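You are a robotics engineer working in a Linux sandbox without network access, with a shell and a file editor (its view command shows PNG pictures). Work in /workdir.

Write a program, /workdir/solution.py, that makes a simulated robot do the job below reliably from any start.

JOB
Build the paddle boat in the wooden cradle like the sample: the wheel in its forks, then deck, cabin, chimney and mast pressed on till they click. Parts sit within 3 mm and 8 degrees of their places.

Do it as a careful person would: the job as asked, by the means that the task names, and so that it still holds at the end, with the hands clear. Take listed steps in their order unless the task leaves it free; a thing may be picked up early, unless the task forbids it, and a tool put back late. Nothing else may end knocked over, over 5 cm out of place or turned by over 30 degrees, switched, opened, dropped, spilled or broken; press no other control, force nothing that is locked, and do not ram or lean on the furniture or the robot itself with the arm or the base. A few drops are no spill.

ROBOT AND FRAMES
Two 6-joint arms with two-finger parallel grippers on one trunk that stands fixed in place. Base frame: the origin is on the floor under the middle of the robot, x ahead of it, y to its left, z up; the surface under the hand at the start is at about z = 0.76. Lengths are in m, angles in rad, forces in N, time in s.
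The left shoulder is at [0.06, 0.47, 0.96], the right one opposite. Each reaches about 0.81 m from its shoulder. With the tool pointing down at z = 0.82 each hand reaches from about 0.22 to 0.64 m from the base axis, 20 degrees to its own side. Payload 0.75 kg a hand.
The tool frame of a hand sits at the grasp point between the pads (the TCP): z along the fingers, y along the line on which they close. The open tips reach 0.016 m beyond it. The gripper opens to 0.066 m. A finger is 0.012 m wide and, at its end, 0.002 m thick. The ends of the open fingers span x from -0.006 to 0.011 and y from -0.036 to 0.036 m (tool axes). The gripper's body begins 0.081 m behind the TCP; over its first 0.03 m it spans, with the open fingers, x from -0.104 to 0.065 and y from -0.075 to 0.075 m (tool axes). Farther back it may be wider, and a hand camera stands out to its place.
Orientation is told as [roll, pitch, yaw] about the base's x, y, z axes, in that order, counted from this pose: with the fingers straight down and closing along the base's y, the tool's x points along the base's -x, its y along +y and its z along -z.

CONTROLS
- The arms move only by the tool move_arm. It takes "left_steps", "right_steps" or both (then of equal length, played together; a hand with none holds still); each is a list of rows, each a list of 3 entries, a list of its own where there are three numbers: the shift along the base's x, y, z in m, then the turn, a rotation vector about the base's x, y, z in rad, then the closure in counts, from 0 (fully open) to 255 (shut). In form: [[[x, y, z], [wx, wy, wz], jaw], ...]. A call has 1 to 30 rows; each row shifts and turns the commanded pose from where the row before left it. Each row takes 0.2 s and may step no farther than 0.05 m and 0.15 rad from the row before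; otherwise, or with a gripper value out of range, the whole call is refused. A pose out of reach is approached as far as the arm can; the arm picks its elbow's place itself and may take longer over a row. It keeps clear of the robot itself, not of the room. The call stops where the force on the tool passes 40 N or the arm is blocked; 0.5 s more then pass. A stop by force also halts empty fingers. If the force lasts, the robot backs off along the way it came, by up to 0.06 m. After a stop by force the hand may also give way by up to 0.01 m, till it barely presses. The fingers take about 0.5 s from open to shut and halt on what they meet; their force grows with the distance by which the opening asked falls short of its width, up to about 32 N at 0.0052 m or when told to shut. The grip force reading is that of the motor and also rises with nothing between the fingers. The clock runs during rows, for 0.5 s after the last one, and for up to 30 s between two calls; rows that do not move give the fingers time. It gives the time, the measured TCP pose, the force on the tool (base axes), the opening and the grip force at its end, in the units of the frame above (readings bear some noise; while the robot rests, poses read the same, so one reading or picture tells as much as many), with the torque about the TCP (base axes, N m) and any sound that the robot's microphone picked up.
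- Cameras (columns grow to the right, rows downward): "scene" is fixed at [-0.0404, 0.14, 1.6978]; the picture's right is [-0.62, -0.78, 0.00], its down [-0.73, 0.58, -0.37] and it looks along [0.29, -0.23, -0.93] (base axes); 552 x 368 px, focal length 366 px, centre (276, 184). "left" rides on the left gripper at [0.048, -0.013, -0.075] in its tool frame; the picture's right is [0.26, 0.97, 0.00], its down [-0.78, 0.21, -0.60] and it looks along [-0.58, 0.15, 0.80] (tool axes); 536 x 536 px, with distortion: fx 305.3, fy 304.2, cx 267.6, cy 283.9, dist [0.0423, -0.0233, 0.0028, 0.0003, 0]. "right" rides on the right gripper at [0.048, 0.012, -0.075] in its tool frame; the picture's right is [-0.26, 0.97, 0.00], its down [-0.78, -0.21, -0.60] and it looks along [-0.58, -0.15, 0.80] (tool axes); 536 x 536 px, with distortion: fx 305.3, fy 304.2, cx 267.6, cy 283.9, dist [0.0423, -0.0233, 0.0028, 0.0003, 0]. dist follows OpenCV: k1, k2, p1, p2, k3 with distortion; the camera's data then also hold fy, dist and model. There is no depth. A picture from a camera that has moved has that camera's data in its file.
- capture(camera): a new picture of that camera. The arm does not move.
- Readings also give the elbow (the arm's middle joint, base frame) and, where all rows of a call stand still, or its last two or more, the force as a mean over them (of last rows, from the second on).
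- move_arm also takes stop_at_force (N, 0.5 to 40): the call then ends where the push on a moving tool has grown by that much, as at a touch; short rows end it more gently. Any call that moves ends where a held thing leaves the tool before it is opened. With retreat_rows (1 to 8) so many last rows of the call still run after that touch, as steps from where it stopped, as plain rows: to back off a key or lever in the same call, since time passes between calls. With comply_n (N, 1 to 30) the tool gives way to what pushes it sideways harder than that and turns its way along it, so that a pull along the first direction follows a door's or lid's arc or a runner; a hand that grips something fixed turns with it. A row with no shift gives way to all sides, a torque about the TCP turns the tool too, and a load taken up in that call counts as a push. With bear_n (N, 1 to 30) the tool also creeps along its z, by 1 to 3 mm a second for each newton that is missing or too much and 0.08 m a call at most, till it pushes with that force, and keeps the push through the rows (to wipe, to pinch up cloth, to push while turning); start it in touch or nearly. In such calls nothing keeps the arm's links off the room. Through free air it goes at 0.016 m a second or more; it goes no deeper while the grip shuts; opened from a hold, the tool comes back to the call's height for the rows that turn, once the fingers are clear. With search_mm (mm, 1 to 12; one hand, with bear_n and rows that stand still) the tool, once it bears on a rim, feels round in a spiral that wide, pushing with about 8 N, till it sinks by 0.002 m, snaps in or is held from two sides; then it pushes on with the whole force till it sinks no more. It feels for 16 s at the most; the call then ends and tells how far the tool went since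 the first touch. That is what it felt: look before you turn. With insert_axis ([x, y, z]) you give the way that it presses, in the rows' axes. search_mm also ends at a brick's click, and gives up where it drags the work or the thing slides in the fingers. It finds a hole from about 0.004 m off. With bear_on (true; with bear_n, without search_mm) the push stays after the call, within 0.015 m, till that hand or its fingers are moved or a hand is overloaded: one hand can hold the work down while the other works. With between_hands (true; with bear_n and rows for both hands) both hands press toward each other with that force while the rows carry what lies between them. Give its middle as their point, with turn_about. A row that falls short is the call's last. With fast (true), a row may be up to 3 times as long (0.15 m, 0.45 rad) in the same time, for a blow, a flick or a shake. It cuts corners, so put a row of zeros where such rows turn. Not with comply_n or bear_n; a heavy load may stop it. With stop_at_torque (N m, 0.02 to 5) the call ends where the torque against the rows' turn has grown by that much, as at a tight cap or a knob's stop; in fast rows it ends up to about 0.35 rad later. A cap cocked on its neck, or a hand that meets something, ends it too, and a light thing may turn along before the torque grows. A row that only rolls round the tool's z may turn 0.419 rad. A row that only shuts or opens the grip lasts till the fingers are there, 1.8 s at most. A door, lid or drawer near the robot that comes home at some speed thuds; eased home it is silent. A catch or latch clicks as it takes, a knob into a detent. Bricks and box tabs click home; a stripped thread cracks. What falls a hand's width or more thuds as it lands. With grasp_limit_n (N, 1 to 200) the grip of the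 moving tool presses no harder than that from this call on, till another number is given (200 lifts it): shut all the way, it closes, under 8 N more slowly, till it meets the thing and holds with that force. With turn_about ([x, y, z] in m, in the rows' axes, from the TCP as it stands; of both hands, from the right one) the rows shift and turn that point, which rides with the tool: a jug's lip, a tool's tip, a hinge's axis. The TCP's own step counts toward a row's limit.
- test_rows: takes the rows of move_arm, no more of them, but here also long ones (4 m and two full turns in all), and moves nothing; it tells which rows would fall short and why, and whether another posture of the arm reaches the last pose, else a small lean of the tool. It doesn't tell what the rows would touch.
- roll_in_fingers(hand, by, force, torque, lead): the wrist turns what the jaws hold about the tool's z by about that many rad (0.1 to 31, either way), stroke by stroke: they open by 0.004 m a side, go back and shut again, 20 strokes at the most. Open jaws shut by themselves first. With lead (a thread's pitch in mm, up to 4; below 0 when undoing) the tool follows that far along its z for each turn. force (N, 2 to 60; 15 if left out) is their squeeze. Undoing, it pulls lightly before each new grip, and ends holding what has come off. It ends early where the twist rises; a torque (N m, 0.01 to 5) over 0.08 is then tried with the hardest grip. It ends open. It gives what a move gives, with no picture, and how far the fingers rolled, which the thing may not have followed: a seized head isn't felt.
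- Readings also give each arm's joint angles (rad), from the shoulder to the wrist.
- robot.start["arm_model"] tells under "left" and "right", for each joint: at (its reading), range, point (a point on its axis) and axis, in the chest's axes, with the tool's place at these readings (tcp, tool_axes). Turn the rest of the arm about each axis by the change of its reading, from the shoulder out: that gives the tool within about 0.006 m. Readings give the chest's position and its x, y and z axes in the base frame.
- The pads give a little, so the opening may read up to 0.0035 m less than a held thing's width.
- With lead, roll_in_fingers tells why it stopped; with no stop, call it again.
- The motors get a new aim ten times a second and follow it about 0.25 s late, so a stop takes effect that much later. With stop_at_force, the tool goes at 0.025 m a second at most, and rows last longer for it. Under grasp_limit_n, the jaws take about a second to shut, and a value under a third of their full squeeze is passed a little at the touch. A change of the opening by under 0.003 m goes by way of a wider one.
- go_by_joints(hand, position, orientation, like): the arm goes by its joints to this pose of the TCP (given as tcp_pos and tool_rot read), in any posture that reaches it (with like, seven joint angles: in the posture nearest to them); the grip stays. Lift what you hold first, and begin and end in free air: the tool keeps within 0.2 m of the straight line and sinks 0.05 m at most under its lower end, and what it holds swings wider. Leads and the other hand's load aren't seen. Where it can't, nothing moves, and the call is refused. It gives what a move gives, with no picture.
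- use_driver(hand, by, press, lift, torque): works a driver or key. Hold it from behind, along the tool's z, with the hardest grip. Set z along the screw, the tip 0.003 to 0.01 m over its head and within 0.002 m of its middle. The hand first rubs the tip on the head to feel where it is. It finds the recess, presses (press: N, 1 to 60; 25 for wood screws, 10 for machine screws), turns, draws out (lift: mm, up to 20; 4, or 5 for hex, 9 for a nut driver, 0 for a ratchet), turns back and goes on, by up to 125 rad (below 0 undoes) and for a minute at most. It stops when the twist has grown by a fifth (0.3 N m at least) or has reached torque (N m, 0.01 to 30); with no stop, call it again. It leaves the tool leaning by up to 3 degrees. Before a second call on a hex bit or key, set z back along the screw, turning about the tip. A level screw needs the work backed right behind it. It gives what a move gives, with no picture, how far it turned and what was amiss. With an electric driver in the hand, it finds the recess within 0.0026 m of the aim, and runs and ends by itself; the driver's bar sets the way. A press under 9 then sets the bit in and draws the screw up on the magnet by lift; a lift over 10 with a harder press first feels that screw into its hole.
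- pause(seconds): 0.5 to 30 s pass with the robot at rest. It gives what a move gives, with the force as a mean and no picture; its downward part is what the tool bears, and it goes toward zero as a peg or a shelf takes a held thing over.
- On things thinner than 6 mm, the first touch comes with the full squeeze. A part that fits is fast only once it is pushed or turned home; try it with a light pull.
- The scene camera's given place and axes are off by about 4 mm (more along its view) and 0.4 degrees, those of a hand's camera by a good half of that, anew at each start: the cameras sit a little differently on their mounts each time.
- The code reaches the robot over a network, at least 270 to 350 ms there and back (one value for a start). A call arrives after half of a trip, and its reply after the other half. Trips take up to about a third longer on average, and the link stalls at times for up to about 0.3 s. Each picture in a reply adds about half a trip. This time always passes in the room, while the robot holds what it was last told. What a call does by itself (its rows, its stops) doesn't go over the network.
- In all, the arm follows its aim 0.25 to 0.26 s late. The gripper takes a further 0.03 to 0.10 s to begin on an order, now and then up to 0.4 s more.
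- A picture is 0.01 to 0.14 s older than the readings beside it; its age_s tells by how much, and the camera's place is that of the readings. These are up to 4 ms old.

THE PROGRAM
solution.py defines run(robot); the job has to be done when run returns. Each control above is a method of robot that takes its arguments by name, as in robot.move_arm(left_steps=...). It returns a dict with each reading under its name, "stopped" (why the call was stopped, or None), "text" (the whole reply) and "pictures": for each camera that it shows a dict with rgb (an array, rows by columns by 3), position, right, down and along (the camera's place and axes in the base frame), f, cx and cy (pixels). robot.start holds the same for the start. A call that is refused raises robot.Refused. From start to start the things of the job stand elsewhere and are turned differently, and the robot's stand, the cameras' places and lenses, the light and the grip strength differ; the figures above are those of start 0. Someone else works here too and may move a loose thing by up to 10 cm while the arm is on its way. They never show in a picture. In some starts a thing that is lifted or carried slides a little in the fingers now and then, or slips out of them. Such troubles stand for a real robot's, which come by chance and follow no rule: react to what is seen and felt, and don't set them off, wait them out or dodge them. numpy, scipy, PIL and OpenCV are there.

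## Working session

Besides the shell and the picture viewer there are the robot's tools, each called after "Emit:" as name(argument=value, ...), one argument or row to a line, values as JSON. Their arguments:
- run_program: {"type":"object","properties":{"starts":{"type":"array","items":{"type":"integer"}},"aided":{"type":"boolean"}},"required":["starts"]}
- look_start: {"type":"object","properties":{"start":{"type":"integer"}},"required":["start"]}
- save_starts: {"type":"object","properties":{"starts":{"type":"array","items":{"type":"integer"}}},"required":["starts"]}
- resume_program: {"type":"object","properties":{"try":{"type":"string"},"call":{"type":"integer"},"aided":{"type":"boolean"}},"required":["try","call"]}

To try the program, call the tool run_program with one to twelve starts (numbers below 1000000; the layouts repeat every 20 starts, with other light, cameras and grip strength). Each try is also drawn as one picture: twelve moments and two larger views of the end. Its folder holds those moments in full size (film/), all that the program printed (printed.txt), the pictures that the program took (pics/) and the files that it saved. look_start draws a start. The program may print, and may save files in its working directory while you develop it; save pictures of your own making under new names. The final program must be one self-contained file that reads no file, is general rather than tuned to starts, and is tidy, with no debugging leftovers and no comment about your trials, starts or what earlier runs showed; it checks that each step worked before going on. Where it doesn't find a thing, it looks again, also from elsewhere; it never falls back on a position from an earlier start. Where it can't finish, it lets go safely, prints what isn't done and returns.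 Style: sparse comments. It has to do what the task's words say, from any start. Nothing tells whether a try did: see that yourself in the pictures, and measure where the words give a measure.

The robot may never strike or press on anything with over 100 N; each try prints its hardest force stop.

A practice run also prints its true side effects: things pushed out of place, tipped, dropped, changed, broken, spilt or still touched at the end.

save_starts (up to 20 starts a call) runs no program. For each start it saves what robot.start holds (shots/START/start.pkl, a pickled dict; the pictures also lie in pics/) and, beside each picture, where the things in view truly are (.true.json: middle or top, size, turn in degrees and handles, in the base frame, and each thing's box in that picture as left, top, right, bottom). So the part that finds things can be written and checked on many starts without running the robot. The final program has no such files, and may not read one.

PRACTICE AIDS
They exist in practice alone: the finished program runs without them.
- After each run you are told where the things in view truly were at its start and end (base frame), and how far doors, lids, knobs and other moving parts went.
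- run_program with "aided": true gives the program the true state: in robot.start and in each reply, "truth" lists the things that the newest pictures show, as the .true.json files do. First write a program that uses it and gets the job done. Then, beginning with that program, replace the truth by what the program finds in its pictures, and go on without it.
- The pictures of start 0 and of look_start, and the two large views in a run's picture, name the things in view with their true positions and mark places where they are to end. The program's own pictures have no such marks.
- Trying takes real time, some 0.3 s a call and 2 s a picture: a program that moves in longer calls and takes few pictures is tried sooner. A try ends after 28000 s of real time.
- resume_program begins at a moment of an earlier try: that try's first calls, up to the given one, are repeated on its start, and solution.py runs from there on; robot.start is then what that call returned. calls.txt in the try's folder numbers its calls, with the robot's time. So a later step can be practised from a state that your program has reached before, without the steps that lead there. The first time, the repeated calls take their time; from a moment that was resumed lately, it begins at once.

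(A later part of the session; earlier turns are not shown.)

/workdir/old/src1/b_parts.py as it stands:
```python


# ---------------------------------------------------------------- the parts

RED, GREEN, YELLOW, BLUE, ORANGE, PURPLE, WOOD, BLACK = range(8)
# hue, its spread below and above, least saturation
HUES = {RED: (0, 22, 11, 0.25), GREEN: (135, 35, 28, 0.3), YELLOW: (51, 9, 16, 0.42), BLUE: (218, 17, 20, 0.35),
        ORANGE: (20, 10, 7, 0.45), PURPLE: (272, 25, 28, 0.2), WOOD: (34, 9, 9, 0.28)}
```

```bash
cd /workdir; cat src/d_arm.py src/e_world.py
```

```text
# ---------------------------------------------------------------- the arms

JOINTS = [0, 1, 3, 4, 5, 6]
DOWNWARD = np.diag([-1.0, 1.0, -1.0])
TIPS = shift(3.2, 0, 16.3)
# A joint comes to rest short of its command by its play, and gives way to the arm's weight.
PLAY = np.array([0.0027, 0.0185, 0.0075, 0.0023, 0.0032, 0.003])
SAG = np.array([0.0, 0.0225, 0.009, 0.14, 0.035, 0.0])
STIFFNESS = np.array([500.0, 500, 500, 100, 100, 100])
RUN_UP = np.array([0.008, 0.025, 0.015, 0.01, 0.01, 0.012])
DRIFT = np.array([0.0, 0.0, 0.0, 0.0, -0.0027, 0.0])
LIFT = np.array([0.0, -1.0, 0.0, 0.0, 1.0, 0.0])


class Trouble(Exception):
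    """A step did not work; the job goes on from what is then seen."""


class Link:
    """The robot, with its latest readings."""

    def __init__(self, robot):
        self.robot, self.reading = robot, robot.start
        self.snaps = self.pops = 0

    def call(self, control, **arguments):
        try:
            self.reading = getattr(self.robot, control)(**arguments)
        except self.robot.Refused as why:
            raise Trouble(f"the robot refused a move: {why}")
        heard = str(self.reading.get("heard"))
        self.snaps += heard.count("snap") + heard.count("click")
        self.pops += heard.count("pop")
        dbg(self.reading.get("heard") and "  heard " + heard, self.reading["stopped"])
        return self.reading

    def picture(self, camera):
        return self.robot.capture(camera=camera)["pictures"][camera]


def jaw_counts(width):
    return int(np.clip(round(255 * (1 - width / 66)), 0, 255))


def attitude(yaw, lean=0.0):
    """The hand's turn: pointing down, leant away from its camera, then turned about the vertical."""
    return rot_z(yaw) @ rot_y(-lean) @ DOWNWARD


class Arm:
    def __init__(self, link, side):
        self.link, self.side = link, side
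        start = link.robot.start
        model = start["arm_model"][side]
        chest = pose(np.array(start["chest axes"]).T, 1000 * np.array(start["chest position"]))
        self.at = np.array(model["at"])[JOINTS]
        self.limits = np.array(model["range"])[JOINTS] + [0.12, -0.12]
        self.limits[2, 0], self.limits[4, 0] = 0.3, 0.3
        self.points = apply(chest, 1000 * np.array(model["point"])[JOINTS])
        self.axes = unit(np.array(model["axis"])[JOINTS] @ chest[:3, :3].T)
        u, _, vt = np.linalg.svd(np.array(model["tool_axes"]).T)
        self.tcp = chest @ pose(u @ vt, 1000 * np.array(model["tcp"]))
        self.shoulder = self.points[1]
        self.wrist = apply(inv(self.tcp), self.points[4])
        self.offsets, self.tool = np.zeros(6), TIPS
        self.sign = np.sign(self.shoulder[1])
        self.camera = inv(self.tcp_read()) @ View(start["pictures"][side]).pose
        self.mount, self.known = inv(TIPS) @ self.camera, None
        self.aim, self.jaw = self.q, 0
        self.held = self.grip = self.taken = None

    def tcp_read(self):
        turn, place = (self.link.reading[self.side + key] for key in ("_tool_rot", "_tcp_pos"))
        return pose(Rotation.from_euler("xyz", turn).as_matrix() @ DOWNWARD, 1000 * np.array(place))

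    def angles_at(self, T):
        """The joint angles as a reading of the TCP tells them, which is finer than their own reading."""
        q = np.array(self.link.reading[self.side + "_joint angles"])[JOINTS]
        for _ in range(2):
            here, axes, points = self.chain(q)
            q = q + np.linalg.solve(np.c_[np.cross(axes, here[:3, 3] - points), axes].T, gap(T, here))
        return q

    @property
    def q(self):
        if self.known is None or self.known[0] is not self.link.reading:
            self.known = self.link.reading, self.angles_at(self.tcp_read())
        return self.known[1].copy()

    @property
    def width(self):
        return 1000 * self.link.reading[self.side + "_gripper_width"]

    @property
    def borne(self):
        """The upward push on the hand."""
        return self.link.reading[self.side + "_force"][2]

    def chain(self, q):
        """The TCP's pose and the joints' axes and places at these angles."""
        R, p = np.eye(3), np.zeros(3)
        axes, points = np.zeros((6, 3)), np.zeros((6, 3))
        for k in range(6):
            axes[k], points[k] = R @ self.axes[k], R @ self.points[k] + p
            R = R @ rot(self.axes[k] * (q[k] - self.at[k]))
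            p = points[k] - R @ self.points[k]
        return pose(R, p) @ self.tcp, axes, points

    def hand(self, q=None):
        """Where the fingertips truly are at these readings."""
        return self.chain((self.q if q is None else q) + self.offsets)[0] @ self.tool

    def jacobian(self, q, point):
        _, axes, points = self.chain(q + self.offsets)
        return np.c_[np.cross(axes, point - points), axes].T

    def solve(self, H):
        """The readings at which the hand is at H, with the elbow up, or None."""
        T = H @ inv(self.tool)
        a, d = self.axes, np.zeros(6)
        upper, fore = self.points[2] - self.shoulder, self.points[4] - self.points[2]
        goal = apply(T, self.wrist) - self.shoulder
        bend = (goal @ goal - upper @ upper - fore @ fore) / (2 * norm(upper) * norm(fore))
        if abs(bend) > 1:
            return None
        d[0] = turn_about(a[0], upper + fore, goal)
        d[2] = np.arccos(bend) - turn_about(a[2], upper, fore)
        R1, R3 = rot(a[0] * d[0]), rot(a[2] * d[2])
        d[1] = turn_about(a[1], upper + R3 @ fore, R1.T @ goal)
        M = (R1 @ rot(a[1] * d[1]) @ R3).T @ T[:3, :3] @ self.tcp[:3, :3].T
        d[4] = np.arccos(np.clip(a[3] @ M @ a[5], -1, 1)) - turn_about(a[4], a[3], a[5])
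        R5 = rot(a[4] * d[4])
        d[3] = turn_about(a[3], R5 @ a[5], M @ a[5])
        d[5] = turn_about(a[5], a[4], (rot(a[3] * d[3]) @ R5).T @ M @ a[4])
        q = wrap(self.at + d - self.offsets)
        return q if self.allows(q) else None

    def allows(self, q, margin=0.0):
        return bool(((q > self.limits[:, 0] + margin) & (q < self.limits[:, 1] - margin)).all())

    def strain(self, q):
        """How awkward a posture is."""
        return float((max(0, 1.35 - q[2]) / 0.35) ** 2 + (max(0, 0.7 - q[4]) / 0.35) ** 2
                     + (max(0, q[4] - 1.9) / 0.2) ** 2 + (q[3] / 2.2) ** 2 + (q[5] / 2.7) ** 6)

    def sag(self, q):
        T, axes, points = self.chain(q)
        masses = ((points[2], 2, 0.9), (points[4], 4, 0.9), (apply(T, (0, 0, -110)), 6, 1.0))
        return SAG * [sum(m * cross(p - points[k], UP) @ axes[k] for p, last, m in masses if k < last) / 1000
                      for k in range(6)]

    def send(self, aims, **options):
        """Plays commanded joint angles, a row or more for each."""
        rows, last = [], self.chain(self.aim)[0]
        for a, b in zip([self.aim] + aims, aims):
            step = gap(self.chain(b)[0], last)
            n = int(max(norm(step[:3]) / 46, norm(step[3:]) / 0.138)) + 1
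            for k in range(1, n + 1):
                T = self.chain(a + (b - a) * k / n)[0]
                step, last = gap(T, last), T
                rows.append([(step[:3] / 1000).tolist(), step[3:].tolist(), self.jaw])
        for k in range(0, len(rows), 30):
            reply = self.link.call("move_arm", **{self.side + "_steps": rows[k:k + 30]}, **options)
            if reply["stopped"]:
                self.aim = self.q
                raise Trouble("the arm was stopped: " + reply["stopped"])
        self.aim = aims[-1]

    def follow(self, path, trust=1.0, drift=0.0):
        """Moves through these readings, leading each joint by its play. Learns from where the joints end."""
        last, aims, way = self.q, [], np.zeros(6)
        for q in path:
            way = np.clip(way + (q - last) / 0.0006, -1, 1)
            aims.append(q + self.sag(q) + PLAY * way - drift)
            last = q
        self.send(aims + aims[-1:])
        lead = self.aim - self.q - self.sag(self.q)
        likely = np.where(np.abs(way) == 1, PLAY * way, np.clip(lead, -PLAY, PLAY))
        self.aim = self.aim + trust * (likely - lead)

    def lower(self, path):
        """Goes down through these readings, to end in touch."""
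        self.follow(path, 0, DRIFT)

    def eased(self, a, b, speed):
        """Readings from a to b along which the hand starts and ends gently; speed in mm a row."""
        steps = [gap(self.hand(a + (b - a) * (k + 1) / 4), self.hand(a + (b - a) * k / 4)) for k in range(4)]
        n = int(1.25 * 4 * max(max(norm(s[:3]) / speed, norm(s[3:]) / 0.135) for s in steps)) + 1
        t = np.arange(1, n + 1) / n
        return [a + (b - a) * s for s in 0.5 * t + 0.5 * (3 * t * t - 2 * t ** 3)]

    def line(self, H, speed=12.0, trust=1.0):
        """Moves the hand straight to H."""
        here = self.hand()
        step = gap(H, here)
        n = int(max(norm(step[:3]) / speed, norm(step[3:]) / 0.1)) + 1
        self.follow([self.reach(nudged(here, step * k / n)) for k in range(1, n + 1)], trust)

    def back_off(self, by, speed=10.0):
        """Draws the hand back along its fingers, or as nearly so as the arm can."""
        here = self.hand()
        inward = unit(self.shoulder - here[:3, 3]) * (1, 1, 0)
        ways = [unit(way + k * inward) for k in (0, 0.3, 1) for way in (-here[:3, 2], UP)]
        ends = [shift(*(by * way)) @ here for way in ways]
        self.line(next((H for H in ends if self.solve(H) is not None), ends[0]), speed)

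    def creep(self, goal, joints, rest=None):
        """Brings some joints to the goal with a run-up, since they stick over short steps; the others keep to rest."""
        q = self.q
        moving = np.isin(np.arange(6), joints)
        goal = np.where(moving, goal, q)
        way = np.where((goal >= q) | np.isin(np.arange(6), (1, 2)), 1, -1)
        start = goal - way * np.maximum(RUN_UP, way * (goal - q)) * moving
        path = [start] * 2 * bool(norm(start - q) > 1e-9) + [start + (goal - start) * s for s in (0.4, 0.75, 1)]
        self.follow(path, 0.6, 0.0 if rest is None else (q - rest) * ~moving)

    def trim(self, H, point, firm, joints):
        """The readings that bring the hand nearest to H by these joints alone, and the miss that is left."""
        q, P = self.q, shift(*point)
        for _ in range(2):
            here = self.hand(q) @ P
            J, r = self.jacobian(q, here[:3, 3])[:, joints], gap(H @ P, here)
            d = np.linalg.solve(J.T @ firm @ J, J.T @ firm @ r)
            q[joints] += d
        r = r - J @ d
        return q, float(np.sqrt(r @ firm @ r))

    def poise(self, H, point, firm, above):
        """Brings the hand to rest above H, so that the shoulder alone lowers it to there, as finely as firm says."""
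        P = shift(*point)
        off = gap(H @ P, self.hand() @ P)
        if norm(off[:2]) > 7 or norm(off[3:]) > 4 * DEG:
            self.line(shift(z=max(-off[2], above + 5)) @ H, 6)
        for attempt in range(9):
            if self.trim(H, point, firm, [1])[1] < 1 + 0.1 * attempt:
                return
            q, left = self.trim(H, point, firm, [1, 3, 4, 5])
            high = gap(self.hand(np.where(np.arange(6) == 1, self.q, q)) @ P, H @ P)[2]
            if left < 0.75 + 0.05 * attempt and high > 0.6 * above:
                self.creep(q, [k for k in (3, 4, 5) if abs(q[k] - self.q[k]) > 0.0008])
            else:
                q = self.reach(H)
                q[1] += above / self.jacobian(q, H[:3, 3])[2, 1]
                self.creep(q, range(6))

    def reach(self, H):
        q = self.solve(H)
        if q is None:
            raise Trouble("the place is out of reach")
        return q

    def push(self, q, point, force):
        """Makes a point of the hand, which was in touch at the readings q, bear down with about this force."""
        torque = -force * self.jacobian(q, apply(self.hand(q), point))[2] / 1000
        self.send([q + self.sag(q) + torque / STIFFNESS + PLAY * np.clip(torque / STIFFNESS / PLAY, -1, 1)] * 3)

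    def feel(self, force, wide):
        """Bears down and feels round for the hole."""
        rows = [[[0, 0, 0], [0, 0, 0], self.jaw]] * 5
        reply = self.link.call("move_arm", **{self.side + "_steps": rows}, bear_n=force, search_mm=wide,
                               insert_axis=[0, 0, -1])
        dbg("  feel", [l for l in reply["text"].splitlines() if not l.startswith(("left", "right", "chest"))])
        self.aim = self.q + self.sag(self.q)

    def set_jaw(self, width, relax=False):
        self.jaw, q = jaw_counts(width), self.q
        self.send([q + self.sag(q) if relax else self.aim] * 5)

    def view(self, picture=None):
        view = View(picture or self.link.picture(self.side))
        view.arm, view.q, view.opening = self, self.angles_at(view.pose @ inv(self.camera)), self.width
        return self.place_view(view)

    def place_view(self, view):
        view.pose = self.hand(view.q) @ self.mount
        view.blind = grown(view.paint(finger_solids(view.opening), self.hand(view.q)), 2)
        return view

    def fit_mount(self, views):
        """Finds the camera's place on the hand from the outline of the fingers."""
        mount, firm = self.mount, firmness(2.5, 0.15)
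        for reaches in ((25, 18, 12), (8, 5, 3, 2)):
            info, pull = np.zeros((6, 6)), np.zeros(6)
            for view in views:
                bare = copy.copy(view)
                bare.pose, bare.blind = mount, np.zeros_like(view.blind)
                camera = pose(None, mount[:3, 3])
                fingers = joined([(Shape(finger_solids(view.opening)), inv(camera))], 1.5)
                fit = Fit([bare], fingers, camera, firm, reaches)
                if fit.share > 0.4:
                    info += fit.info
                    pull += fit.info @ gap(fit.pose, camera)
            d = np.linalg.solve(info + firm, pull)
            mount = nudged(mount, -d)
        self.mount = mount


# ---------------------------------------------------------------- what is where

WORK_AREA = np.array([[170.0, -470], [700, 600]])
OFFSETS = np.diag((np.array([2.0, 1.0, 1.0, 3.5, 2.0, 3.0]) * DEG) ** -2)
SLIPS = [(0, 0), (4, 0), (-4, 0), (0, 9), (0, -9), (9, 0), (-9, 0), (0, 20), (0, -20)]
CELL = 4.0
BERTH = Shape([box(-92, 92, -40, 40, 0, 60, WOOD)], step=8)
CAMERA_NOISE = np.linalg.inv(firmness(0.25, 0.08))


class Stay:
    """A spell in which a thing keeps still, with what the hands' cameras saw of it."""

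    def __init__(self, T, firm):
        self.pose, self.anchor, self.firm, self.sights = T, T, firm, []


class World:
    def __init__(self, link, arms):
        self.link, self.arms = link, arms
        self.parts = make_parts()
        self.hull, self.wheel, self.deck, self.cabin, self.chimney, self.mast = self.parts
        self.cradle = Thing("cradle", cradle_shape(), [WOOD], spins=2)
        self.rack = Thing("rack", rack_shape(), [WOOD], spins=2)
        self.sample = Thing("sample", sample_shape(self.parts), [p.colours[0] for p in self.parts])
        self.things = [self.sample, self.cradle, self.rack] + self.parts
< truncated lines 326-480 >
...t

    def locate_roughly(self, thing, views):
        thing.pose, thing.stay = next(iter(self.likely_poses(thing, views)), None), None

    def scene(self):
        """A picture from the fixed camera, which is placed by the cradle once that is known."""
        for arm in self.arms:
            self.park(arm)
        return self.place_scene(View(self.link.picture("scene")))

    def place_scene(self, view):
        cradle = self.cradle
        if cradle.stay:
            for _, T in self.candidates(view, cradle, cradle.middle(), 70)[:1]:
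                start = shift(*(cradle.middle(T) - cradle.middle())) @ cradle.pose
                fit = Fit([view], cradle.shape, start, firmness((8, 8, 2), (0.1, 0.1, 0.5)), (4, 3, 2))
                if fit.share > 0.5:
                    view.pose = cradle.pose @ inv(fit.pose) @ view.pose
        return view

    def agreement(self, view, thing, T):
        """How well the thing at T covers its colour in the view, and the share of it that is in sight."""
        if apply(inv(view.pose), thing.middle(T))[2] < 30 or not view.within(view.pixels(thing.middle(T)), -60):
            return 0.0, 0.0
        return Patch(view, thing, thing.middle(T), self.hidden(view, thing)).overlap(T)

    def identify(self, thing, views, within=60.0):
        """Finds how the thing lies from close views of where it is thought to be."""
        near = thing.middle()
        starts = [thing.pose] + [T for view in views for _, T in self.candidates(view, thing, near, within)[:7]]
        others, best, tried = self.in_front(thing), None, []
        for T in starts:
            if any(self.alike(thing, T, S, 3, 10) for S in tried):
                continue
            tried.append(T)
            fit = Fit(views, thing.shape, T, firmness(5, 12 if thing is self.mast else 5), (10, 7, 5, 3, 2), others)
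            if fit.count < 20 or fit.share < 0.35:
                continue
            each = [Fit([view], thing.shape, fit.pose, firmness(1, 0.7), (4, 3, 2), others) for view in views]
            share = sum(f.count for f in each) / max(sum(f.expected for f in each), 1)
            cover = [self.agreement(view, thing, f.pose) for view, f in zip(views, each)]
            overlap = sum(a * b for a, b in cover) / max(sum(b for _, b in cover), 0.3)
            usual = thing is not self.mast and abs(fit.pose[2, 2] - thing.rests[0][2, 2]) < 0.2
            score = share + overlap + 0.4 * np.mean([f.inner for f in each]) + 0.12 * usual
            dbg2("    guess", np.round(thing.middle(fit.pose)), np.round(fit.pose[2, :3], 2), fit.share, share, overlap, [round(f.inner, 2) for f in each], score)
            if share > 0.55 and overlap > 0.5 and (best is None or score > best[0]):
                best = score, fit.pose
        if best is None:
            return False
        self.begin_stay(thing, best[1])
        for view in views:
            self.refit(thing, view, adjust=False)
        self.adjust()
        return bool(thing.stay.sights)

    @staticmethod
    def alike(thing, A, B, mm, degrees):
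        if thing.round:
            ends = angle_between(A[:3, 2], B[:3, 2])
            turn = min(ends, np.pi - ends) if thing.name == "wheel" else ends
        else:
            turn = min(norm(gap(A @ S, B)[3:]) for S in thing.twins)
        return norm(thing.middle(A) - thing.middle(B)) < mm and turn < degrees * DEG

    def refit(self, thing, view, adjust=True, reaches=(6, 4, 3, 2)):
        """Measures a still thing anew. Gives its pose as it is for the hand just now, or None if it is not there."""
        fit = Fit([view], thing.shape, thing.pose, firmness(3, 3), reaches, self.in_front(thing))
        if fit.count < 14 or fit.share < 0.55:
            return None
        self.note(thing, view, fit)
        if not adjust:
            return fit.pose
        back = inv(view.pose)
        self.adjust(2)
        view.arm.place_view(view)
        info = 0.4 * fit.info
        off = gap(view.pose @ back @ fit.pose, thing.pose)
        return nudged(thing.pose, np.linalg.solve(info + firmness(0.4, 0.3), info @ off))

    def grow_boat(self, T):
        """Makes one thing of the parts that are fitted; it is at about T."""
        firm = [p for p in self.parts if p.in_place and p is not self.wheel]
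        self.boat = Thing("boat", joined([(p.shape, p.home) for p in firm]), [p.colours[0] for p in firm])
        self.boat.pose, self.boat.stay = T, Stay(T, firmness((0.8, 0.8, 0.3), (0.4, 0.3, 0.6)))
        self.stays.append(self.boat.stay)
        self.move_with_boat()

    def move_with_boat(self):
        for part in self.parts:
            if part.in_place:
                part.pose, part.stay = self.boat.pose @ part.home, None

    def fit_held(self, view, part, hand, T, firm, others):
        """Fits a part that is at about T. firm holds about the hand's fingertips; one picture tells little of depth."""
        ray = np.r_[unit(apply(inv(hand), view.pose[:3, 3])), 0, 0, 0]
        to_part = lever(T[:3, 3] - hand[:3, 3]) @ both_ways(hand)
        spread = to_part @ np.linalg.inv(firm + np.outer(ray, ray) / 0.5 ** 2) @ to_part.T
        spread[3:, 3:] += (part is self.mast) * (12 * DEG) ** 2 * np.outer(T[:3, 2], T[:3, 2])
        return Fit([view], part.shape, T, np.linalg.inv(spread), (16, 11, 7, 5, 3, 2), others)

    def seek_held(self, view, part, hand, T, firm, others):
        """The best fit of a part that may have slid or turned in the hand."""
        across = unit(cross(apply(inv(hand), view.pose[:3, 3]), Y))
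        starts = [hand @ pose(rot_y(degrees * DEG), mm * across) @ inv(hand) @ T for mm, degrees in SLIPS]
        if part is self.mast:
            starts[1:1] = [T @ pose(rot_z(degrees * DEG)) for degrees in (18, -18, 40, -40)]
        fits = []
        for S in starts:
            fits.append(self.fit_held(view, part, hand, S, firm, others))
            if fits[-1].share > 0.86 and (part is not self.mast or len(fits) > 4):
                break
        return max(fits, key=lambda f: f.merit)

    def measure_grip(self, arm, view):
        """Finds how the part sits in the fingers. Tells whether it is there."""
        part, hand, others = arm.held, arm.hand(view.q), self.in_front(arm.held)
        fit = self.fit_held(view, part, hand, hand @ arm.taken, firmness((0.7, 0.6, 0.45), (2, 3, 2)), others)
        tips = apply(inv(arm.taken), ORIGIN)
        slid = norm(apply(inv(hand) @ fit.pose, tips)) > 2.2
        if slid or fit.share < 0.8:
            loose = self.seek_held(view, part, hand, hand @ arm.grip, firmness((3, 1, 3), (2.5, 5, 2.5)), others)
            slid = loose.merit > fit.merit + (-0.08 if slid else 0.12) * fit.expected
            fit = loose if slid else fit
        dbg2("    grip", fit.share, fit.count, slid)
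        if fit.share < 0.55 or fit.count < 14:
            return False
        arm.grip = inv(hand) @ fit.pose
        if slid:
            dbg("  slid", mmdeg(gap(arm.grip, arm.taken)), fit.share)
            arm.taken = arm.grip
        return True

    # -------- room

    def room(self, shape, T, but=()):
        """The gap between a shape at T and the things on the table."""
        return min([distance(shape, T, t.shape, t.pose) for t in self.placed(but)], default=30.0)

    def on_cradle(self, part):
        """Whether a loose part lies where the boat is to be built."""
        if part.pose is None or part.in_place:
            return False
        return distance(part.shape, part.pose, BERTH, self.cradle.pose) < 1

    def note_table(self, views):
        """Maps the bare table: what is pale in the views and lies among the things that stand on it."""
        size = ((WORK_AREA[1] - WORK_AREA[0]) / CELL).astype(int)
        cells = np.stack(np.meshgrid(*map(np.arange, size), indexing="ij"), -1)
        ground = np.dstack([WORK_AREA[0] + CELL * cells, np.full(size, TABLE)])
        pale, seen = np.zeros(size), np.zeros(size)
        for view in views:
            uv = view.pixels(ground)
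            free = view.within(uv) & (sample(view.blind, uv) == 0)
            hsv = sample(view.hsv, uv)
            pale += free & (hsv[..., 1] < 0.22) & (hsv[..., 2] > 0.4)
            seen += free
        feet = np.concatenate([apply(t.pose, t.shape.corners) for t in self.placed()])
        self.feet = np.r_[self.feet, feet[:, 1::-1]]
        among, known = np.zeros(size, np.uint8), np.zeros(size, np.uint8)
        cv2.fillConvexPoly(among, cv2.convexHull(((self.feet - WORK_AREA[0, ::-1]) / CELL).astype(np.int32)), 1)
        for thing in self.placed():
            corners = (apply(thing.pose, thing.shape.corners)[:, :2] - WORK_AREA[0]) / CELL
            cv2.fillConvexPoly(known, cv2.convexHull(corners[:, ::-1].astype(np.int32)), 1)
        bare = cv2.medianBlur(((pale > 0.4 * seen) | (grown(known, 12 / CELL) > 0)).astype(np.uint8), 5)
        self.table = cv2.distanceTransform(bare & grown(among, 10 / CELL), cv2.DIST_L2, 3) * CELL

    def is_bare(self, part, T):
        cells = ((apply(T, part.shape.corners)[:, :2] - WORK_AREA[0]) / CELL).astype(int)
        cells = np.clip(cells, 0, np.subtract(self.table.shape, 1))
        return self.table[cells[:, 0], cells[:, 1]].min() > 8 and self.room(part.shape, T, [part]) > 12

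    def bare_spots(self, part):
        """Places for the part's middle on the bare table, each with the room there is round it."""
        out, least = [], min(part.shape.high - part.shape.low) / 2 + 14
        others = self.placed([part])
        for x, y in itertools.product(*(np.arange(*WORK_AREA[:, k], 25.0) for k in (0, 1))):
            spare = self.table[tuple((((x, y) - WORK_AREA[0]) / CELL).astype(int))]
            for t in others if spare > least else ():
                local = apply(inv(t.pose), (x, y, TABLE + 8))
                spare = min(spare, norm(local - np.clip(local, t.shape.low, t.shape.high)))
            if spare > least:
                out.append((x, y, spare - least))
        return out

    def gaps(self, arm, H, opening, but=()):
        """The gaps from the hand at H, with what it holds, to the things and the other hand, and to the table."""
        shapes = [(hand_shape(round(opening)), H)] + ([(arm.held.shape, H @ arm.grip)] if arm.held else [])
        other = self.other(arm)
        theirs = [(hand_shape(round(other.width)), other.hand())]
        theirs += [(other.held.shape, other.hand() @ other.grip)] if other.held else []
        least = min(min([self.room(s, T, but)] + [distance(s, T, *o) for o in theirs]) for s, T in shapes)
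        return least, min(apply(T, s.corners)[:, 2].min() for s, T in shapes) - TABLE

    def other(self, arm):
        return self.arms[1 - self.arms.index(arm)]

    def route(self, arm, goal, opening):
        """Readings through which the arm gets to the goal with room to spare, as low as it can."""
        def spare(q):
            things, table = self.gaps(arm, arm.hand(q), opening)
            return min(things, table - 18)

        start = arm.q
        ends = [(arm.hand(q)[:3, 3], spare(q) - 1.5) for q in (start, goal)]

        def clear(a, b, margin):
            step = gap(arm.hand(a), arm.hand(b))
            n = int(norm(step[:3]) / (margin + 1) + norm(step[3:]) / 0.15) + 2
            for k in sorted(range(1, n + 1), key=lambda k: abs(k - n / 2)):
                q = a + (b - a) * k / n
                tip = arm.hand(q)[:3, 3]
                if spare(q) < min([margin] + [least + max(norm(tip - p) - 10, 0) * margin / 70 for p, least in ends]):
                    return False
            return True

        def risen(q):
            ups = [q + k * LIFT for k in (0.06, 0.12, 0.2, 0.3, 0.42)]
            ups += [arm.solve(shift(z=z) @ arm.hand(q)) for z in (45, 100)]
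            return [q] + [up for up in ups if up is not None and arm.allows(up)]

        ups = sorted(itertools.product(risen(start), risen(goal)), key=lambda ab: sum(arm.hand(q)[2, 3] for q in ab))
        for margin in (17, 7):
            upright = functools.cache(lambda a, b: a == b or clear(np.array(a), np.array(b), margin))
            for a, b in ups:
                if upright(tuple(start), tuple(a)) and upright(tuple(b), tuple(goal)) and clear(a, b, margin):
                    return [leg for leg in ((start, a), (a, b), (b, goal)) if norm(leg[0] - leg[1]) > 1e-6]
        return None

    def travel(self, arm, H, opening=None):
        goal = arm.solve(H)
        legs = None if goal is None else self.route(arm, goal, max(arm.width, opening or 0))
        if legs is None:
            raise Trouble("there is no free way for the hand")
        if opening is not None:
            arm.jaw = jaw_counts(opening)
        arm.follow([q for a, b in legs for q in arm.eased(a, b, 30 if arm.held else 40)] or [goal])

    def park(self, arm):
        H = pose(attitude(-0.5 * arm.sign), (300, 400 * arm.sign, TABLE + 230))
        if norm(arm.hand()[:3, 3] - H[:3, 3]) > 40:
            self.travel(arm, H, None if arm.held else 66)

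    def viewpoint(self, arm, point, reach, before=(), but=(), spread=False):
        """A pose from which the hand's camera sees the point well, unlike the poses before."""
        ray = arm.mount[:3, :3] @ unit([0, -0.46, 1])
        facing = np.arctan2(*(point - arm.shoulder)[1::-1])
        found = []
        for turn, lean, far in itertools.product(range(-120, 121, 30), range(-30, 31, 15), (1, 1.25)):
            R = attitude(facing + turn * DEG, lean * DEG)
            H = pose(R, point - R @ (arm.mount[:3, 3] + ray * reach * far))
            q = arm.solve(H)
            if q is None or apply(H, (0, 0, -216))[2] < TABLE + 165:
                continue
            cost = 0.5 * arm.strain(q) + 0.15 * norm(q - arm.q) + 2 * (far - 1) + 0.3 * (1 + (R @ ray)[2]) / 0.2
            for B in before:
                cost += 3 * max(0, 1 - angle_between(R @ ray, B[:3, :3] @ ray) / (42 * DEG))
                cost += spread * 2 * max(0, 1 - norm(gap(H, B)[3:]) / (75 * DEG))
            found.append((cost, H))
        for _, H in sorted(found, key=lambda t: t[0]):
            eye = (H @ arm.mount)[:3, 3]
            blocked = any(t.shape.first_hit(apply(inv(t.pose), eye), apply(inv(t.pose), [point]), -8)[0][0] < 0.9
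                          for t in self.placed(but) if t is self.sample or t.in_place)
            things, table = self.gaps(arm, H, 66)
            if not blocked and things > 22 and table > 45:
                return H
        return None

    def views_of(self, arm, point, reach, count, but=(), spread=False, before=()):
        self.park(self.other(arm))
        poses, views = list(before), []
        for _ in range(count):
            H = self.viewpoint(arm, point, reach, poses, but, spread)
            if H is not None:
                self.travel(arm, H, 66)
                poses.append(H)
                views.append(arm.view())
        return views

    def nearest_arm(self, point):
        return min(self.arms, key=lambda a: norm(point - a.shoulder) + 1000 * (a.held is not None))
```

```bash
cd /workdir; sed -n 72,221p src/b_parts.py; sed -n 1,45p src/c_view.py
```

```text
def cradle_shape():
    def post(x, y, degrees, half):
        side = [(0, 0), (8.7, 0), (8.7, 14.1), (4.5, 14.1), (0, 9.6)]
        solid = loft([(u, -half, z) for u, z in side], [(u, half, z) for u, z in side], WOOD)
        return solid.moved(pose(rot_z(degrees * DEG), (x, y, 0)))

    solids, marks = [box(-95.3, 99.1, -44.8, 44.8, -PLATE, 0, WOOD)], []
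    for s in (1, -1):
        solids += [post(-31.6, s * 27.9, s * 90, 6.8), post(26.3, s * 27.9, s * 90, 6.8),
                   post(-80.5, s * 24, 180, 4.85), post(70.5, s * 9.6, s * 47, 5.8)]
        marks += [(ring_edges(3.2, 0.3, x, s * y, 12), WOOD) for x, y in ((-60.3, 37), (86.8, 35))]
    return Shape(solids, marks, step=2.5)


def rack_shape():
    holes = [(ring_edges(4.5, 0, -25.1), WOOD), (ring_edges(3.6, 0, 25.1), WOOD)]
    return Shape([box(-45.1, 45.1, -17.9, 17.9, -13.6, 0, WOOD)], holes, step=2.5)


def finger_solids(width):
    """The fingers in the hand's frame, whose origin lies between their tips."""
    solids = []
    for s in (1, -1):
        tip, near, far = s * width / 2, s * (width / 2 + 6), s * (width / 2 + 28.6)
        wedge = loft(at_height(rectangle(-26.8, 17.2, near, far), -61.3),
                     at_height(rectangle(-4.95, 5, tip, tip + s * 1.8), 0), BLACK)
        wedge.edges = wedge.edges[4:]
        knuckle = cylinder(8, 2.8, 23.5, BLACK).moved(pose(rot_x(-s * np.pi / 2), (23, near, -73)))
        solids += [wedge, blank(knuckle), blank(box(-28, 24, near + 2.5 * s, far, -97, -61.3, BLACK))]
    return solids


@functools.cache
def hand_shape(width):
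    """The fingers, their rail, the camera, the motor and the wrist."""
    body = [(-28, 22, -76, 76, -128, -97), (20, 63, -28, 28, -115, -84), (-108, -25, -42, 42, -160, -97),
            (-35, 30, -35, 35, -250, -128)]
    return Shape(finger_solids(width) + [box(*sides, BLACK) for sides in body], step=5)


class Grip:
    """A way to hold a part: the hand's pose in the part's frame and the opening to come with."""

    def __init__(self, point, closing, coming, width, opening, fits, cost=0.0):
        y, z = unit(closing), unit(coming)
        self.pose = pose(np.c_[cross(y, z), y, z], point)
        self.width, self.opening, self.fits, self.cost = width, opening, fits, cost


def grips_about(closing, degrees, point, width, opening, fits, beyond=0.0, cost=0.0):
    """Grips from above the part, tilted about the closing line, with the camera on either side."""
    out = []
    for a in degrees:
        coming = rot(unit(closing) * a * DEG) @ -UP
        tips = np.array(point, float) + beyond * coming
        out += [Grip(tips, s * np.array(closing), coming, width, opening, fits, cost) for s in (1, -1)]
    return out


X, Y = np.eye(3)[:2]
TILTS = (0, 10, -10, 20, -20, 30, -30, 40, -40)
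UNDER = (180, 160, -160, 140, -140)
ASIDE = (90, -90, 70, -70, 110, -110)


def hull_grips():
    out = grips_about(Y, TILTS, (-3, 0, 15), 53.1, 66, True)
    for x in (-25, 20):
        out += grips_about(Y, UNDER, (x, 0, 13), 53.1, 66, False)
        out += grips_about(Y, (0, 20, -20), (x, 0, 15), 53.1, 66, False)
        out += [Grip((x, s * 17, 13.8), k * UP, -s * Y, 27, 46, False, 1) for s in (1, -1) for k in (1, -1)]
    return out


def deck_grips():
    out = []
    for x in (0, -25, 22):
        out += grips_about(Y, TILTS, (x, 0, -4.3), 53.1, 66, True, cost=abs(x) / 50)
        out += grips_about(Y, UNDER, (x, 0, -1.8), 53.1, 66, False)
    return out


def wheel_grips():
    return [Grip((-13, 0, 0), UP, X, 33.8, 50, True)] + grips_about(Y, (0, 25), (0, 0, 10), 37, 58, False)


def cabin_grips():
    out = []
    for closing, width, cost in ((Y, 31.6, 0), (X, 36, 0.2)):
        out += grips_about(closing, TILTS, (0, 0, 9), width, width + 22, True, cost=cost)
        out += grips_about(closing, ASIDE + UNDER + (55, -55), (0, 0, 11), width - 0.5, width + 22, False)
    return out


def chimney_grips():
    return (grips_about(Y, (0, 10, 20, 30, 40), (0, 0, 21), 17.4, 40, True)
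            + grips_about(Y, (90, 70, 110), (0, 0, 10), 17.4, 36, False, beyond=4)
            + grips_about(Y, (180, 160), (0, 0, 12), 17.4, 40, False))


def mast_grips():
    out = grips_about(Y, TILTS[:7], (0, 0, 48), 6, 26, True)
    for a in range(0, 180, 6):
        for z, cost in ((21, 0), (14, 0.4), (27, 0.3), (9.5, 0.9), (31, 0.7)):
            out += grips_about(rot_z(a * DEG) @ X, ASIDE[:4], (0, 0, z), 6, 22, False, beyond=2.6, cost=cost)
    return out


class Thing:
    """Something on the table. downs are the directions in its own frame in which it can lie."""

    def __init__(self, name, shape, colours, downs=(-UP,), home=None, grips=(), spins=1, ends=1):
        self.name, self.shape, self.colours = name, shape, colours
        self.rests = [turn_onto(unit(d), -UP) for d in downs]
        self.home, self.grips = home, grips
        self.twins = [pose(rot_x(np.pi * e) @ rot_z(2 * np.pi * k / spins)) for e in range(ends) for k in range(spins)]
        self.round = spins > 2
        self.pose = None
        self.stay = None
        self.in_place = self.clicked = False

    def middle(self, T=None):
        return apply(self.pose if T is None else T, self.shape.middle)

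    def resting(self, R, x, y, level):
        """The pose with this turn in which its middle is over x, y and it stands on the level."""
        middle = R @ self.shape.middle
        return pose(R, (x - middle[0], y - middle[1], level - (self.shape.corners @ R[2]).min()))


def make_parts():
    """The parts in the order in which they are fitted."""
    on_deck = [shift(x, 0, DECK_TOP + z) for x, z in ((0, 0), (CABIN_X, 0.4), (CHIMNEY_X, 0), (MAST_X, 0))]
    cabin_downs = (-UP, UP, (1, 0, -0.08), (0, 1, -0.08), (0.58, 0, -0.81), (0, 0.6, -0.8))
    mast_downs = [(-np.sin(a * DEG), np.cos(a * DEG), 0.04) for a in (6, 174, -40, -90, -140, 35, 145)]
    return [
        Thing("hull", hull_shape(), [RED], (-UP, UP, Y, -Y), np.eye(4), hull_grips()),
        Thing("wheel", wheel_shape(), [GREEN], (X, (0.54, 0, -0.84)),
              pose(rot_x(np.pi / 2), (SLOT_X, 0, SLOT_Z + 2.4)), wheel_grips(), 36, 2),
        Thing("deck", deck_shape(), [YELLOW], (-UP, UP), on_deck[0], deck_grips()),
        Thing("cabin", cabin_shape(), [BLUE], cabin_downs, on_deck[1], cabin_grips(), 2),
        Thing("chimney", chimney_shape(), [ORANGE, BLACK], (-UP, (1, 0, -0.016), UP), on_deck[2],
              chimney_grips(), 24),
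        Thing("mast", mast_shape(), [PURPLE], mast_downs, on_deck[3], mast_grips())]


def sample_shape(parts):
    stand = Shape([box(-70.7, 70.7, -27.6, 27.6, -20.5, 0, WOOD)])
    return joined([(p.shape, p.home) for p in parts] + [(stand, np.eye(4))], 2.5)


# ---------------------------------------------------------------- pictures

SWELL = 0.15


def ramp(x, lo, hi):
    return np.clip((x - lo) / (hi - lo), 0, 1)


class View:
    """One picture with its camera."""

    def __init__(self, picture):
        self.f = np.array([picture["f"], picture.get("fy", picture["f"])], float)
        self.centre = np.array([picture["cx"], picture["cy"]], float)
        self.dist = np.array(picture.get("dist", np.zeros(5)), float)
        axes = np.array([picture["right"], picture["down"], picture["along"]], float).T
        u, _, vt = np.linalg.svd(axes)
        self.pose = pose(u @ vt, 1000 * np.array(picture["position"], float))
        self.raw = np.asarray(picture["rgb"])[..., :3]
        self.height, self.width = self.raw.shape[:2]
        rgb, burnt = self.balanced(self.raw.astype(np.float32)), self.raw > 251
        self.smooth = cv2.GaussianBlur(np.where(burnt, rgb.max(2, keepdims=True), rgb), (0, 0), 0.7)
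        self.hsv = cv2.cvtColor(self.smooth / 255, cv2.COLOR_RGB2HSV)
        self.hsv[..., 1] *= 1 + 0.6 * burnt.sum(2)
        self.maps = {}
        self.blind = np.zeros((self.height, self.width), np.uint8)

    @staticmethod
    def balanced(rgb):
        """The picture with its brightest greys made one and the same light grey."""
        few = rgb[::4, ::4].reshape(-1, 3)
        top, low = few.max(1), few.min(1)
        pale = few[(top - low < 0.25 * top) & (top < 254) & (top > 75)]
        if len(pale) < 200:
            return rgb
        white = np.median(pale[pale.sum(1) >= np.median(pale.sum(1))], 0)
        return rgb * (200 / white).astype(np.float32)

    def likeness(self, colour):
        """How much each pixel looks like this colour, from 0 to 1."""
        if colour not in self.maps:
            h, s, v = self.hsv[..., 0], self.hsv[..., 1], self.hsv[..., 2]
```

```bash
cd /workdir; sed -n 26,190p src/e_world.py
```

```text
        self.rack = Thing("rack", rack_shape(), [WOOD], spins=2)
        self.sample = Thing("sample", sample_shape(self.parts), [p.colours[0] for p in self.parts])
        self.things = [self.sample, self.cradle, self.rack] + self.parts
        self.boat, self.stays = None, []
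        self.feet, self.table = np.zeros((0, 2)), None

    def placed(self, but=()):
        return [t for t in self.things if t.pose is not None and t not in but]

    def home(self, part):
        return (self.boat or self.cradle).pose @ part.home

    # -------- calibration

    def begin_stay(self, thing, T):
        """Notes that the thing now keeps still at about T; if it lies flat, its height and tilt are known."""
        firm = firmness(30, 20)
        for R, level in itertools.product(thing.rests, (TABLE, TABLE + PLATE)):
            flat = thing.resting(turn_onto(T[:3, :3] @ R[2], UP) @ T[:3, :3], *thing.middle(T)[:2], level)
            off = gap(flat, T)
            if np.abs(R[2]).max() > 0.9999 and abs(off[2]) < 2 and norm(off[3:]) < 3 * DEG:
                T, firm = flat, firmness((30, 30, 0.6), (0.3, 0.3, 20))
                break
        thing.pose, thing.stay = T, Stay(T, firm)
        self.stays.append(thing.stay)

    def note(self, thing, view, fit):
        axes = both_ways(view.pose)
        seen = inv(view.pose) @ fit.pose
        spread = np.linalg.inv(0.4 * axes.T @ fit.info @ axes + firmness(50, 30))
        noise = lever(seen[:3, 3]) @ CAMERA_NOISE @ lever(seen[:3, 3]).T
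        if thing.round:
            spread[3:, 3:] += np.outer(seen[:3, 2], seen[:3, 2])
        thing.stay.sights.append((view.arm, view.q, seen, np.linalg.inv(spread + noise)))

    def adjust(self, rounds=3):
        """Finds the joints' offsets and the things' poses that agree best with all that was seen."""
        stays = [s for s in self.stays if s.sights]
        for turn in range(rounds):
            n = 24 + 6 * len(stays)
            H, g = np.zeros((n, n)), np.zeros(n)

            def add(index, J, weight, r):
                H[np.ix_(index, index)] += J.T @ weight @ J
                g[index] += J.T @ weight @ r

            for k, arm in enumerate(self.arms):
                J = arm.jacobian(arm.at, arm.tcp[:3, 3])[:3] / 10
                add(12 * k + np.arange(6), np.eye(6), OFFSETS + J.T @ J, arm.offsets)
                add(12 * k + np.arange(6, 12), np.eye(6), firmness(0.7, 0.15), gap(inv(TIPS) @ arm.tool, np.eye(4)))
            for k, stay in enumerate(stays):
                own = 24 + 6 * k + np.arange(6)
                add(own, np.eye(6), stay.firm, gap(stay.pose, stay.anchor))
                for arm, q, seen, weight in stay.sights:
                    hand = arm.hand(q)
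                    T, axes = hand @ arm.mount @ seen, both_ways(hand @ arm.mount)
                    r, weight = gap(T, stay.pose), axes @ weight @ axes.T
                    J = np.c_[arm.jacobian(q, T[:3, 3]), lever(T[:3, 3] - hand[:3, 3]) @ both_ways(hand), -np.eye(6)]
                    doubt = 1 + (r @ weight @ r / 25 if turn >= rounds - 3 else 0)
                    add(np.r_[12 * self.arms.index(arm) + np.arange(12), own], J, weight / doubt, r)
            d = -np.linalg.solve(H, g)
            for k, arm in enumerate(self.arms):
                arm.offsets = arm.offsets + d[12 * k:12 * k + 6]
                arm.tool = arm.tool @ nudged(np.eye(4), d[12 * k + 6:12 * k + 12])
            for k, stay in enumerate(stays):
                stay.pose = nudged(stay.pose, d[24 + 6 * k:30 + 6 * k])
        for thing in self.things + [self.boat]:
            if thing and thing.stay:
                thing.pose = thing.stay.pose
        self.move_with_boat()

    def calibrate(self, arm, views):
        """Finds the cradle in each view, however far the arm is from its readings, and then the arm's offsets."""
        cradle, pairs = self.cradle, []
        for view in views:
            starts = [cradle.pose] + [T for _, T in self.candidates(view, cradle, cradle.middle(), 80)[:1]]
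            starts = [T @ S for T in starts for S in cradle.twins]
            fits = [Fit([view], cradle.shape, T, firmness(20, 4), (30, 22, 15, 10, 7, 5, 3, 2)) for T in starts]
            ends = [[f for f in fits if (f.pose[:3, 0] @ cradle.pose[:3, 0] > 0) == same] for same in (True, False)]
            pairs.append([max(end, key=lambda f: f.share + f.inner) for end in ends])
        pairs = [(view, pair) for view, pair in zip(views, pairs) if max(f.share for f in pair) > 0.5]
        if len(pairs) < 3:
            return False
        k = 0
        if cradle.stay is None:
            k = int(sum(b.share + b.inner - a.share - a.inner for _, (a, b) in pairs) > 0)
            self.begin_stay(cradle, cradle.pose @ cradle.twins[k])
        before = list(cradle.stay.sights)
        for view, pair in pairs:
            self.note(cradle, view, pair[k])
        self.adjust(6)
        cradle.stay.sights = before
        good = [self.refit(cradle, arm.place_view(view), adjust=False) is not None for view in views]
        self.adjust()
        return sum(good) >= 3

    # -------- seeing

    def in_front(self, thing):
        """The shapes that may hide a thing, with their poses."""
        own = [p for p in self.parts if thing is self.boat and p.in_place and p is not self.wheel]
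        others = [(t.shape, t.pose) for t in self.placed(own + [thing]) if t.stay or t.in_place or t is self.sample]
        return others + [(a.held.shape, a.hand() @ a.grip) for a in self.arms if a.held not in (None, thing)]

    def hidden(self, view, thing):
        """The pixels that tell nothing about a thing: fingers, arms, and other things of its colours."""
        own = sum(view.likeness(c) for c in thing.colours) > 0.5
        dark = (view.likeness(BLACK) > 0.5) & (view.blind == 0)
        if BLACK in thing.colours:
            r = 13 * view.pixels_per_mm(view.on_level([view.centre], TABLE + 38)[0])
            dark = grown(grown(~dark, r) == 0, r + 2) > 0
        out = (view.blind > 0) | dark
        for other in self.placed([thing]):
            labels = view.paint(other.shape.solids, other.pose)
            margin = (4 if other.stay else 8) * view.pixels_per_mm(other.middle())
            out |= grown(np.isin(labels, np.add(thing.colours, 1)), min(margin, 25)) > 0
            if other is self.sample or other.in_place:
                out |= (labels > 0) & ~own
        return out

    def candidates(self, view, thing, near=None, within=60.0):
        """Scored poses for the thing in one view, best first."""
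        hidden, out = self.hidden(view, thing), []
        for spot, seed in blobs(view, thing, hidden, TABLE + 10):
            for level, under in self.levels(thing):
                point = view.on_level([view.pixels(spot)], level + 10)[0]
                if not ((point[:2] > WORK_AREA[0]) & (point[:2] < WORK_AREA[1])).all():
                    continue
                if under and (np.abs(apply(inv(under.pose), point) - under.shape.middle)
                              > under.shape.high - under.shape.middle + 14)[:2].any():
                    continue
                if near is None or norm(point[:2] - near[:2]) < within:
                    out += guesses(view, thing, point, seed, hidden, level, 2 if near is None else None)
        return sorted(out, key=lambda t: -t[0])

    def levels(self, thing):
        """The heights on which a thing may lie, each with what it would lie on."""
        out = [(TABLE, None)]
        if thing in self.parts and self.cradle.pose is not None:
            out.append((TABLE + PLATE, self.cradle))
            if self.boat:
                out.append((TABLE + PLATE + (DECK_TOP if self.deck.in_place else RIM), self.boat))
        return out

    def likely_poses(self, thing, views):
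        """Rough poses for the thing, the one that most views agree on first."""
        least = 0.25 if thing in self.parts else 0.4
        groups = [[(s, T, thing.middle(T)) for s, T in self.candidates(view, thing) if s > least] for view in views]

        def support(candidate):
            return candidate[0] + sum(max([s for s, _, p in group if norm(p - candidate[2]) < 22], default=0)
                                      for group in groups)

        out = []
        for _, T, p in sorted(sum(groups, []), key=support, reverse=True):
            if all(norm(p - thing.middle(S)) > 45 for S in out):
                out.append(T)
        return out

    def locate_roughly(self, thing, views):
        thing.pose, thing.stay = next(iter(self.likely_poses(thing, views)), None), None

    def scene(self):
        """A picture from the fixed camera, which is placed by the cradle once that is known."""
        for arm in self.arms:
```

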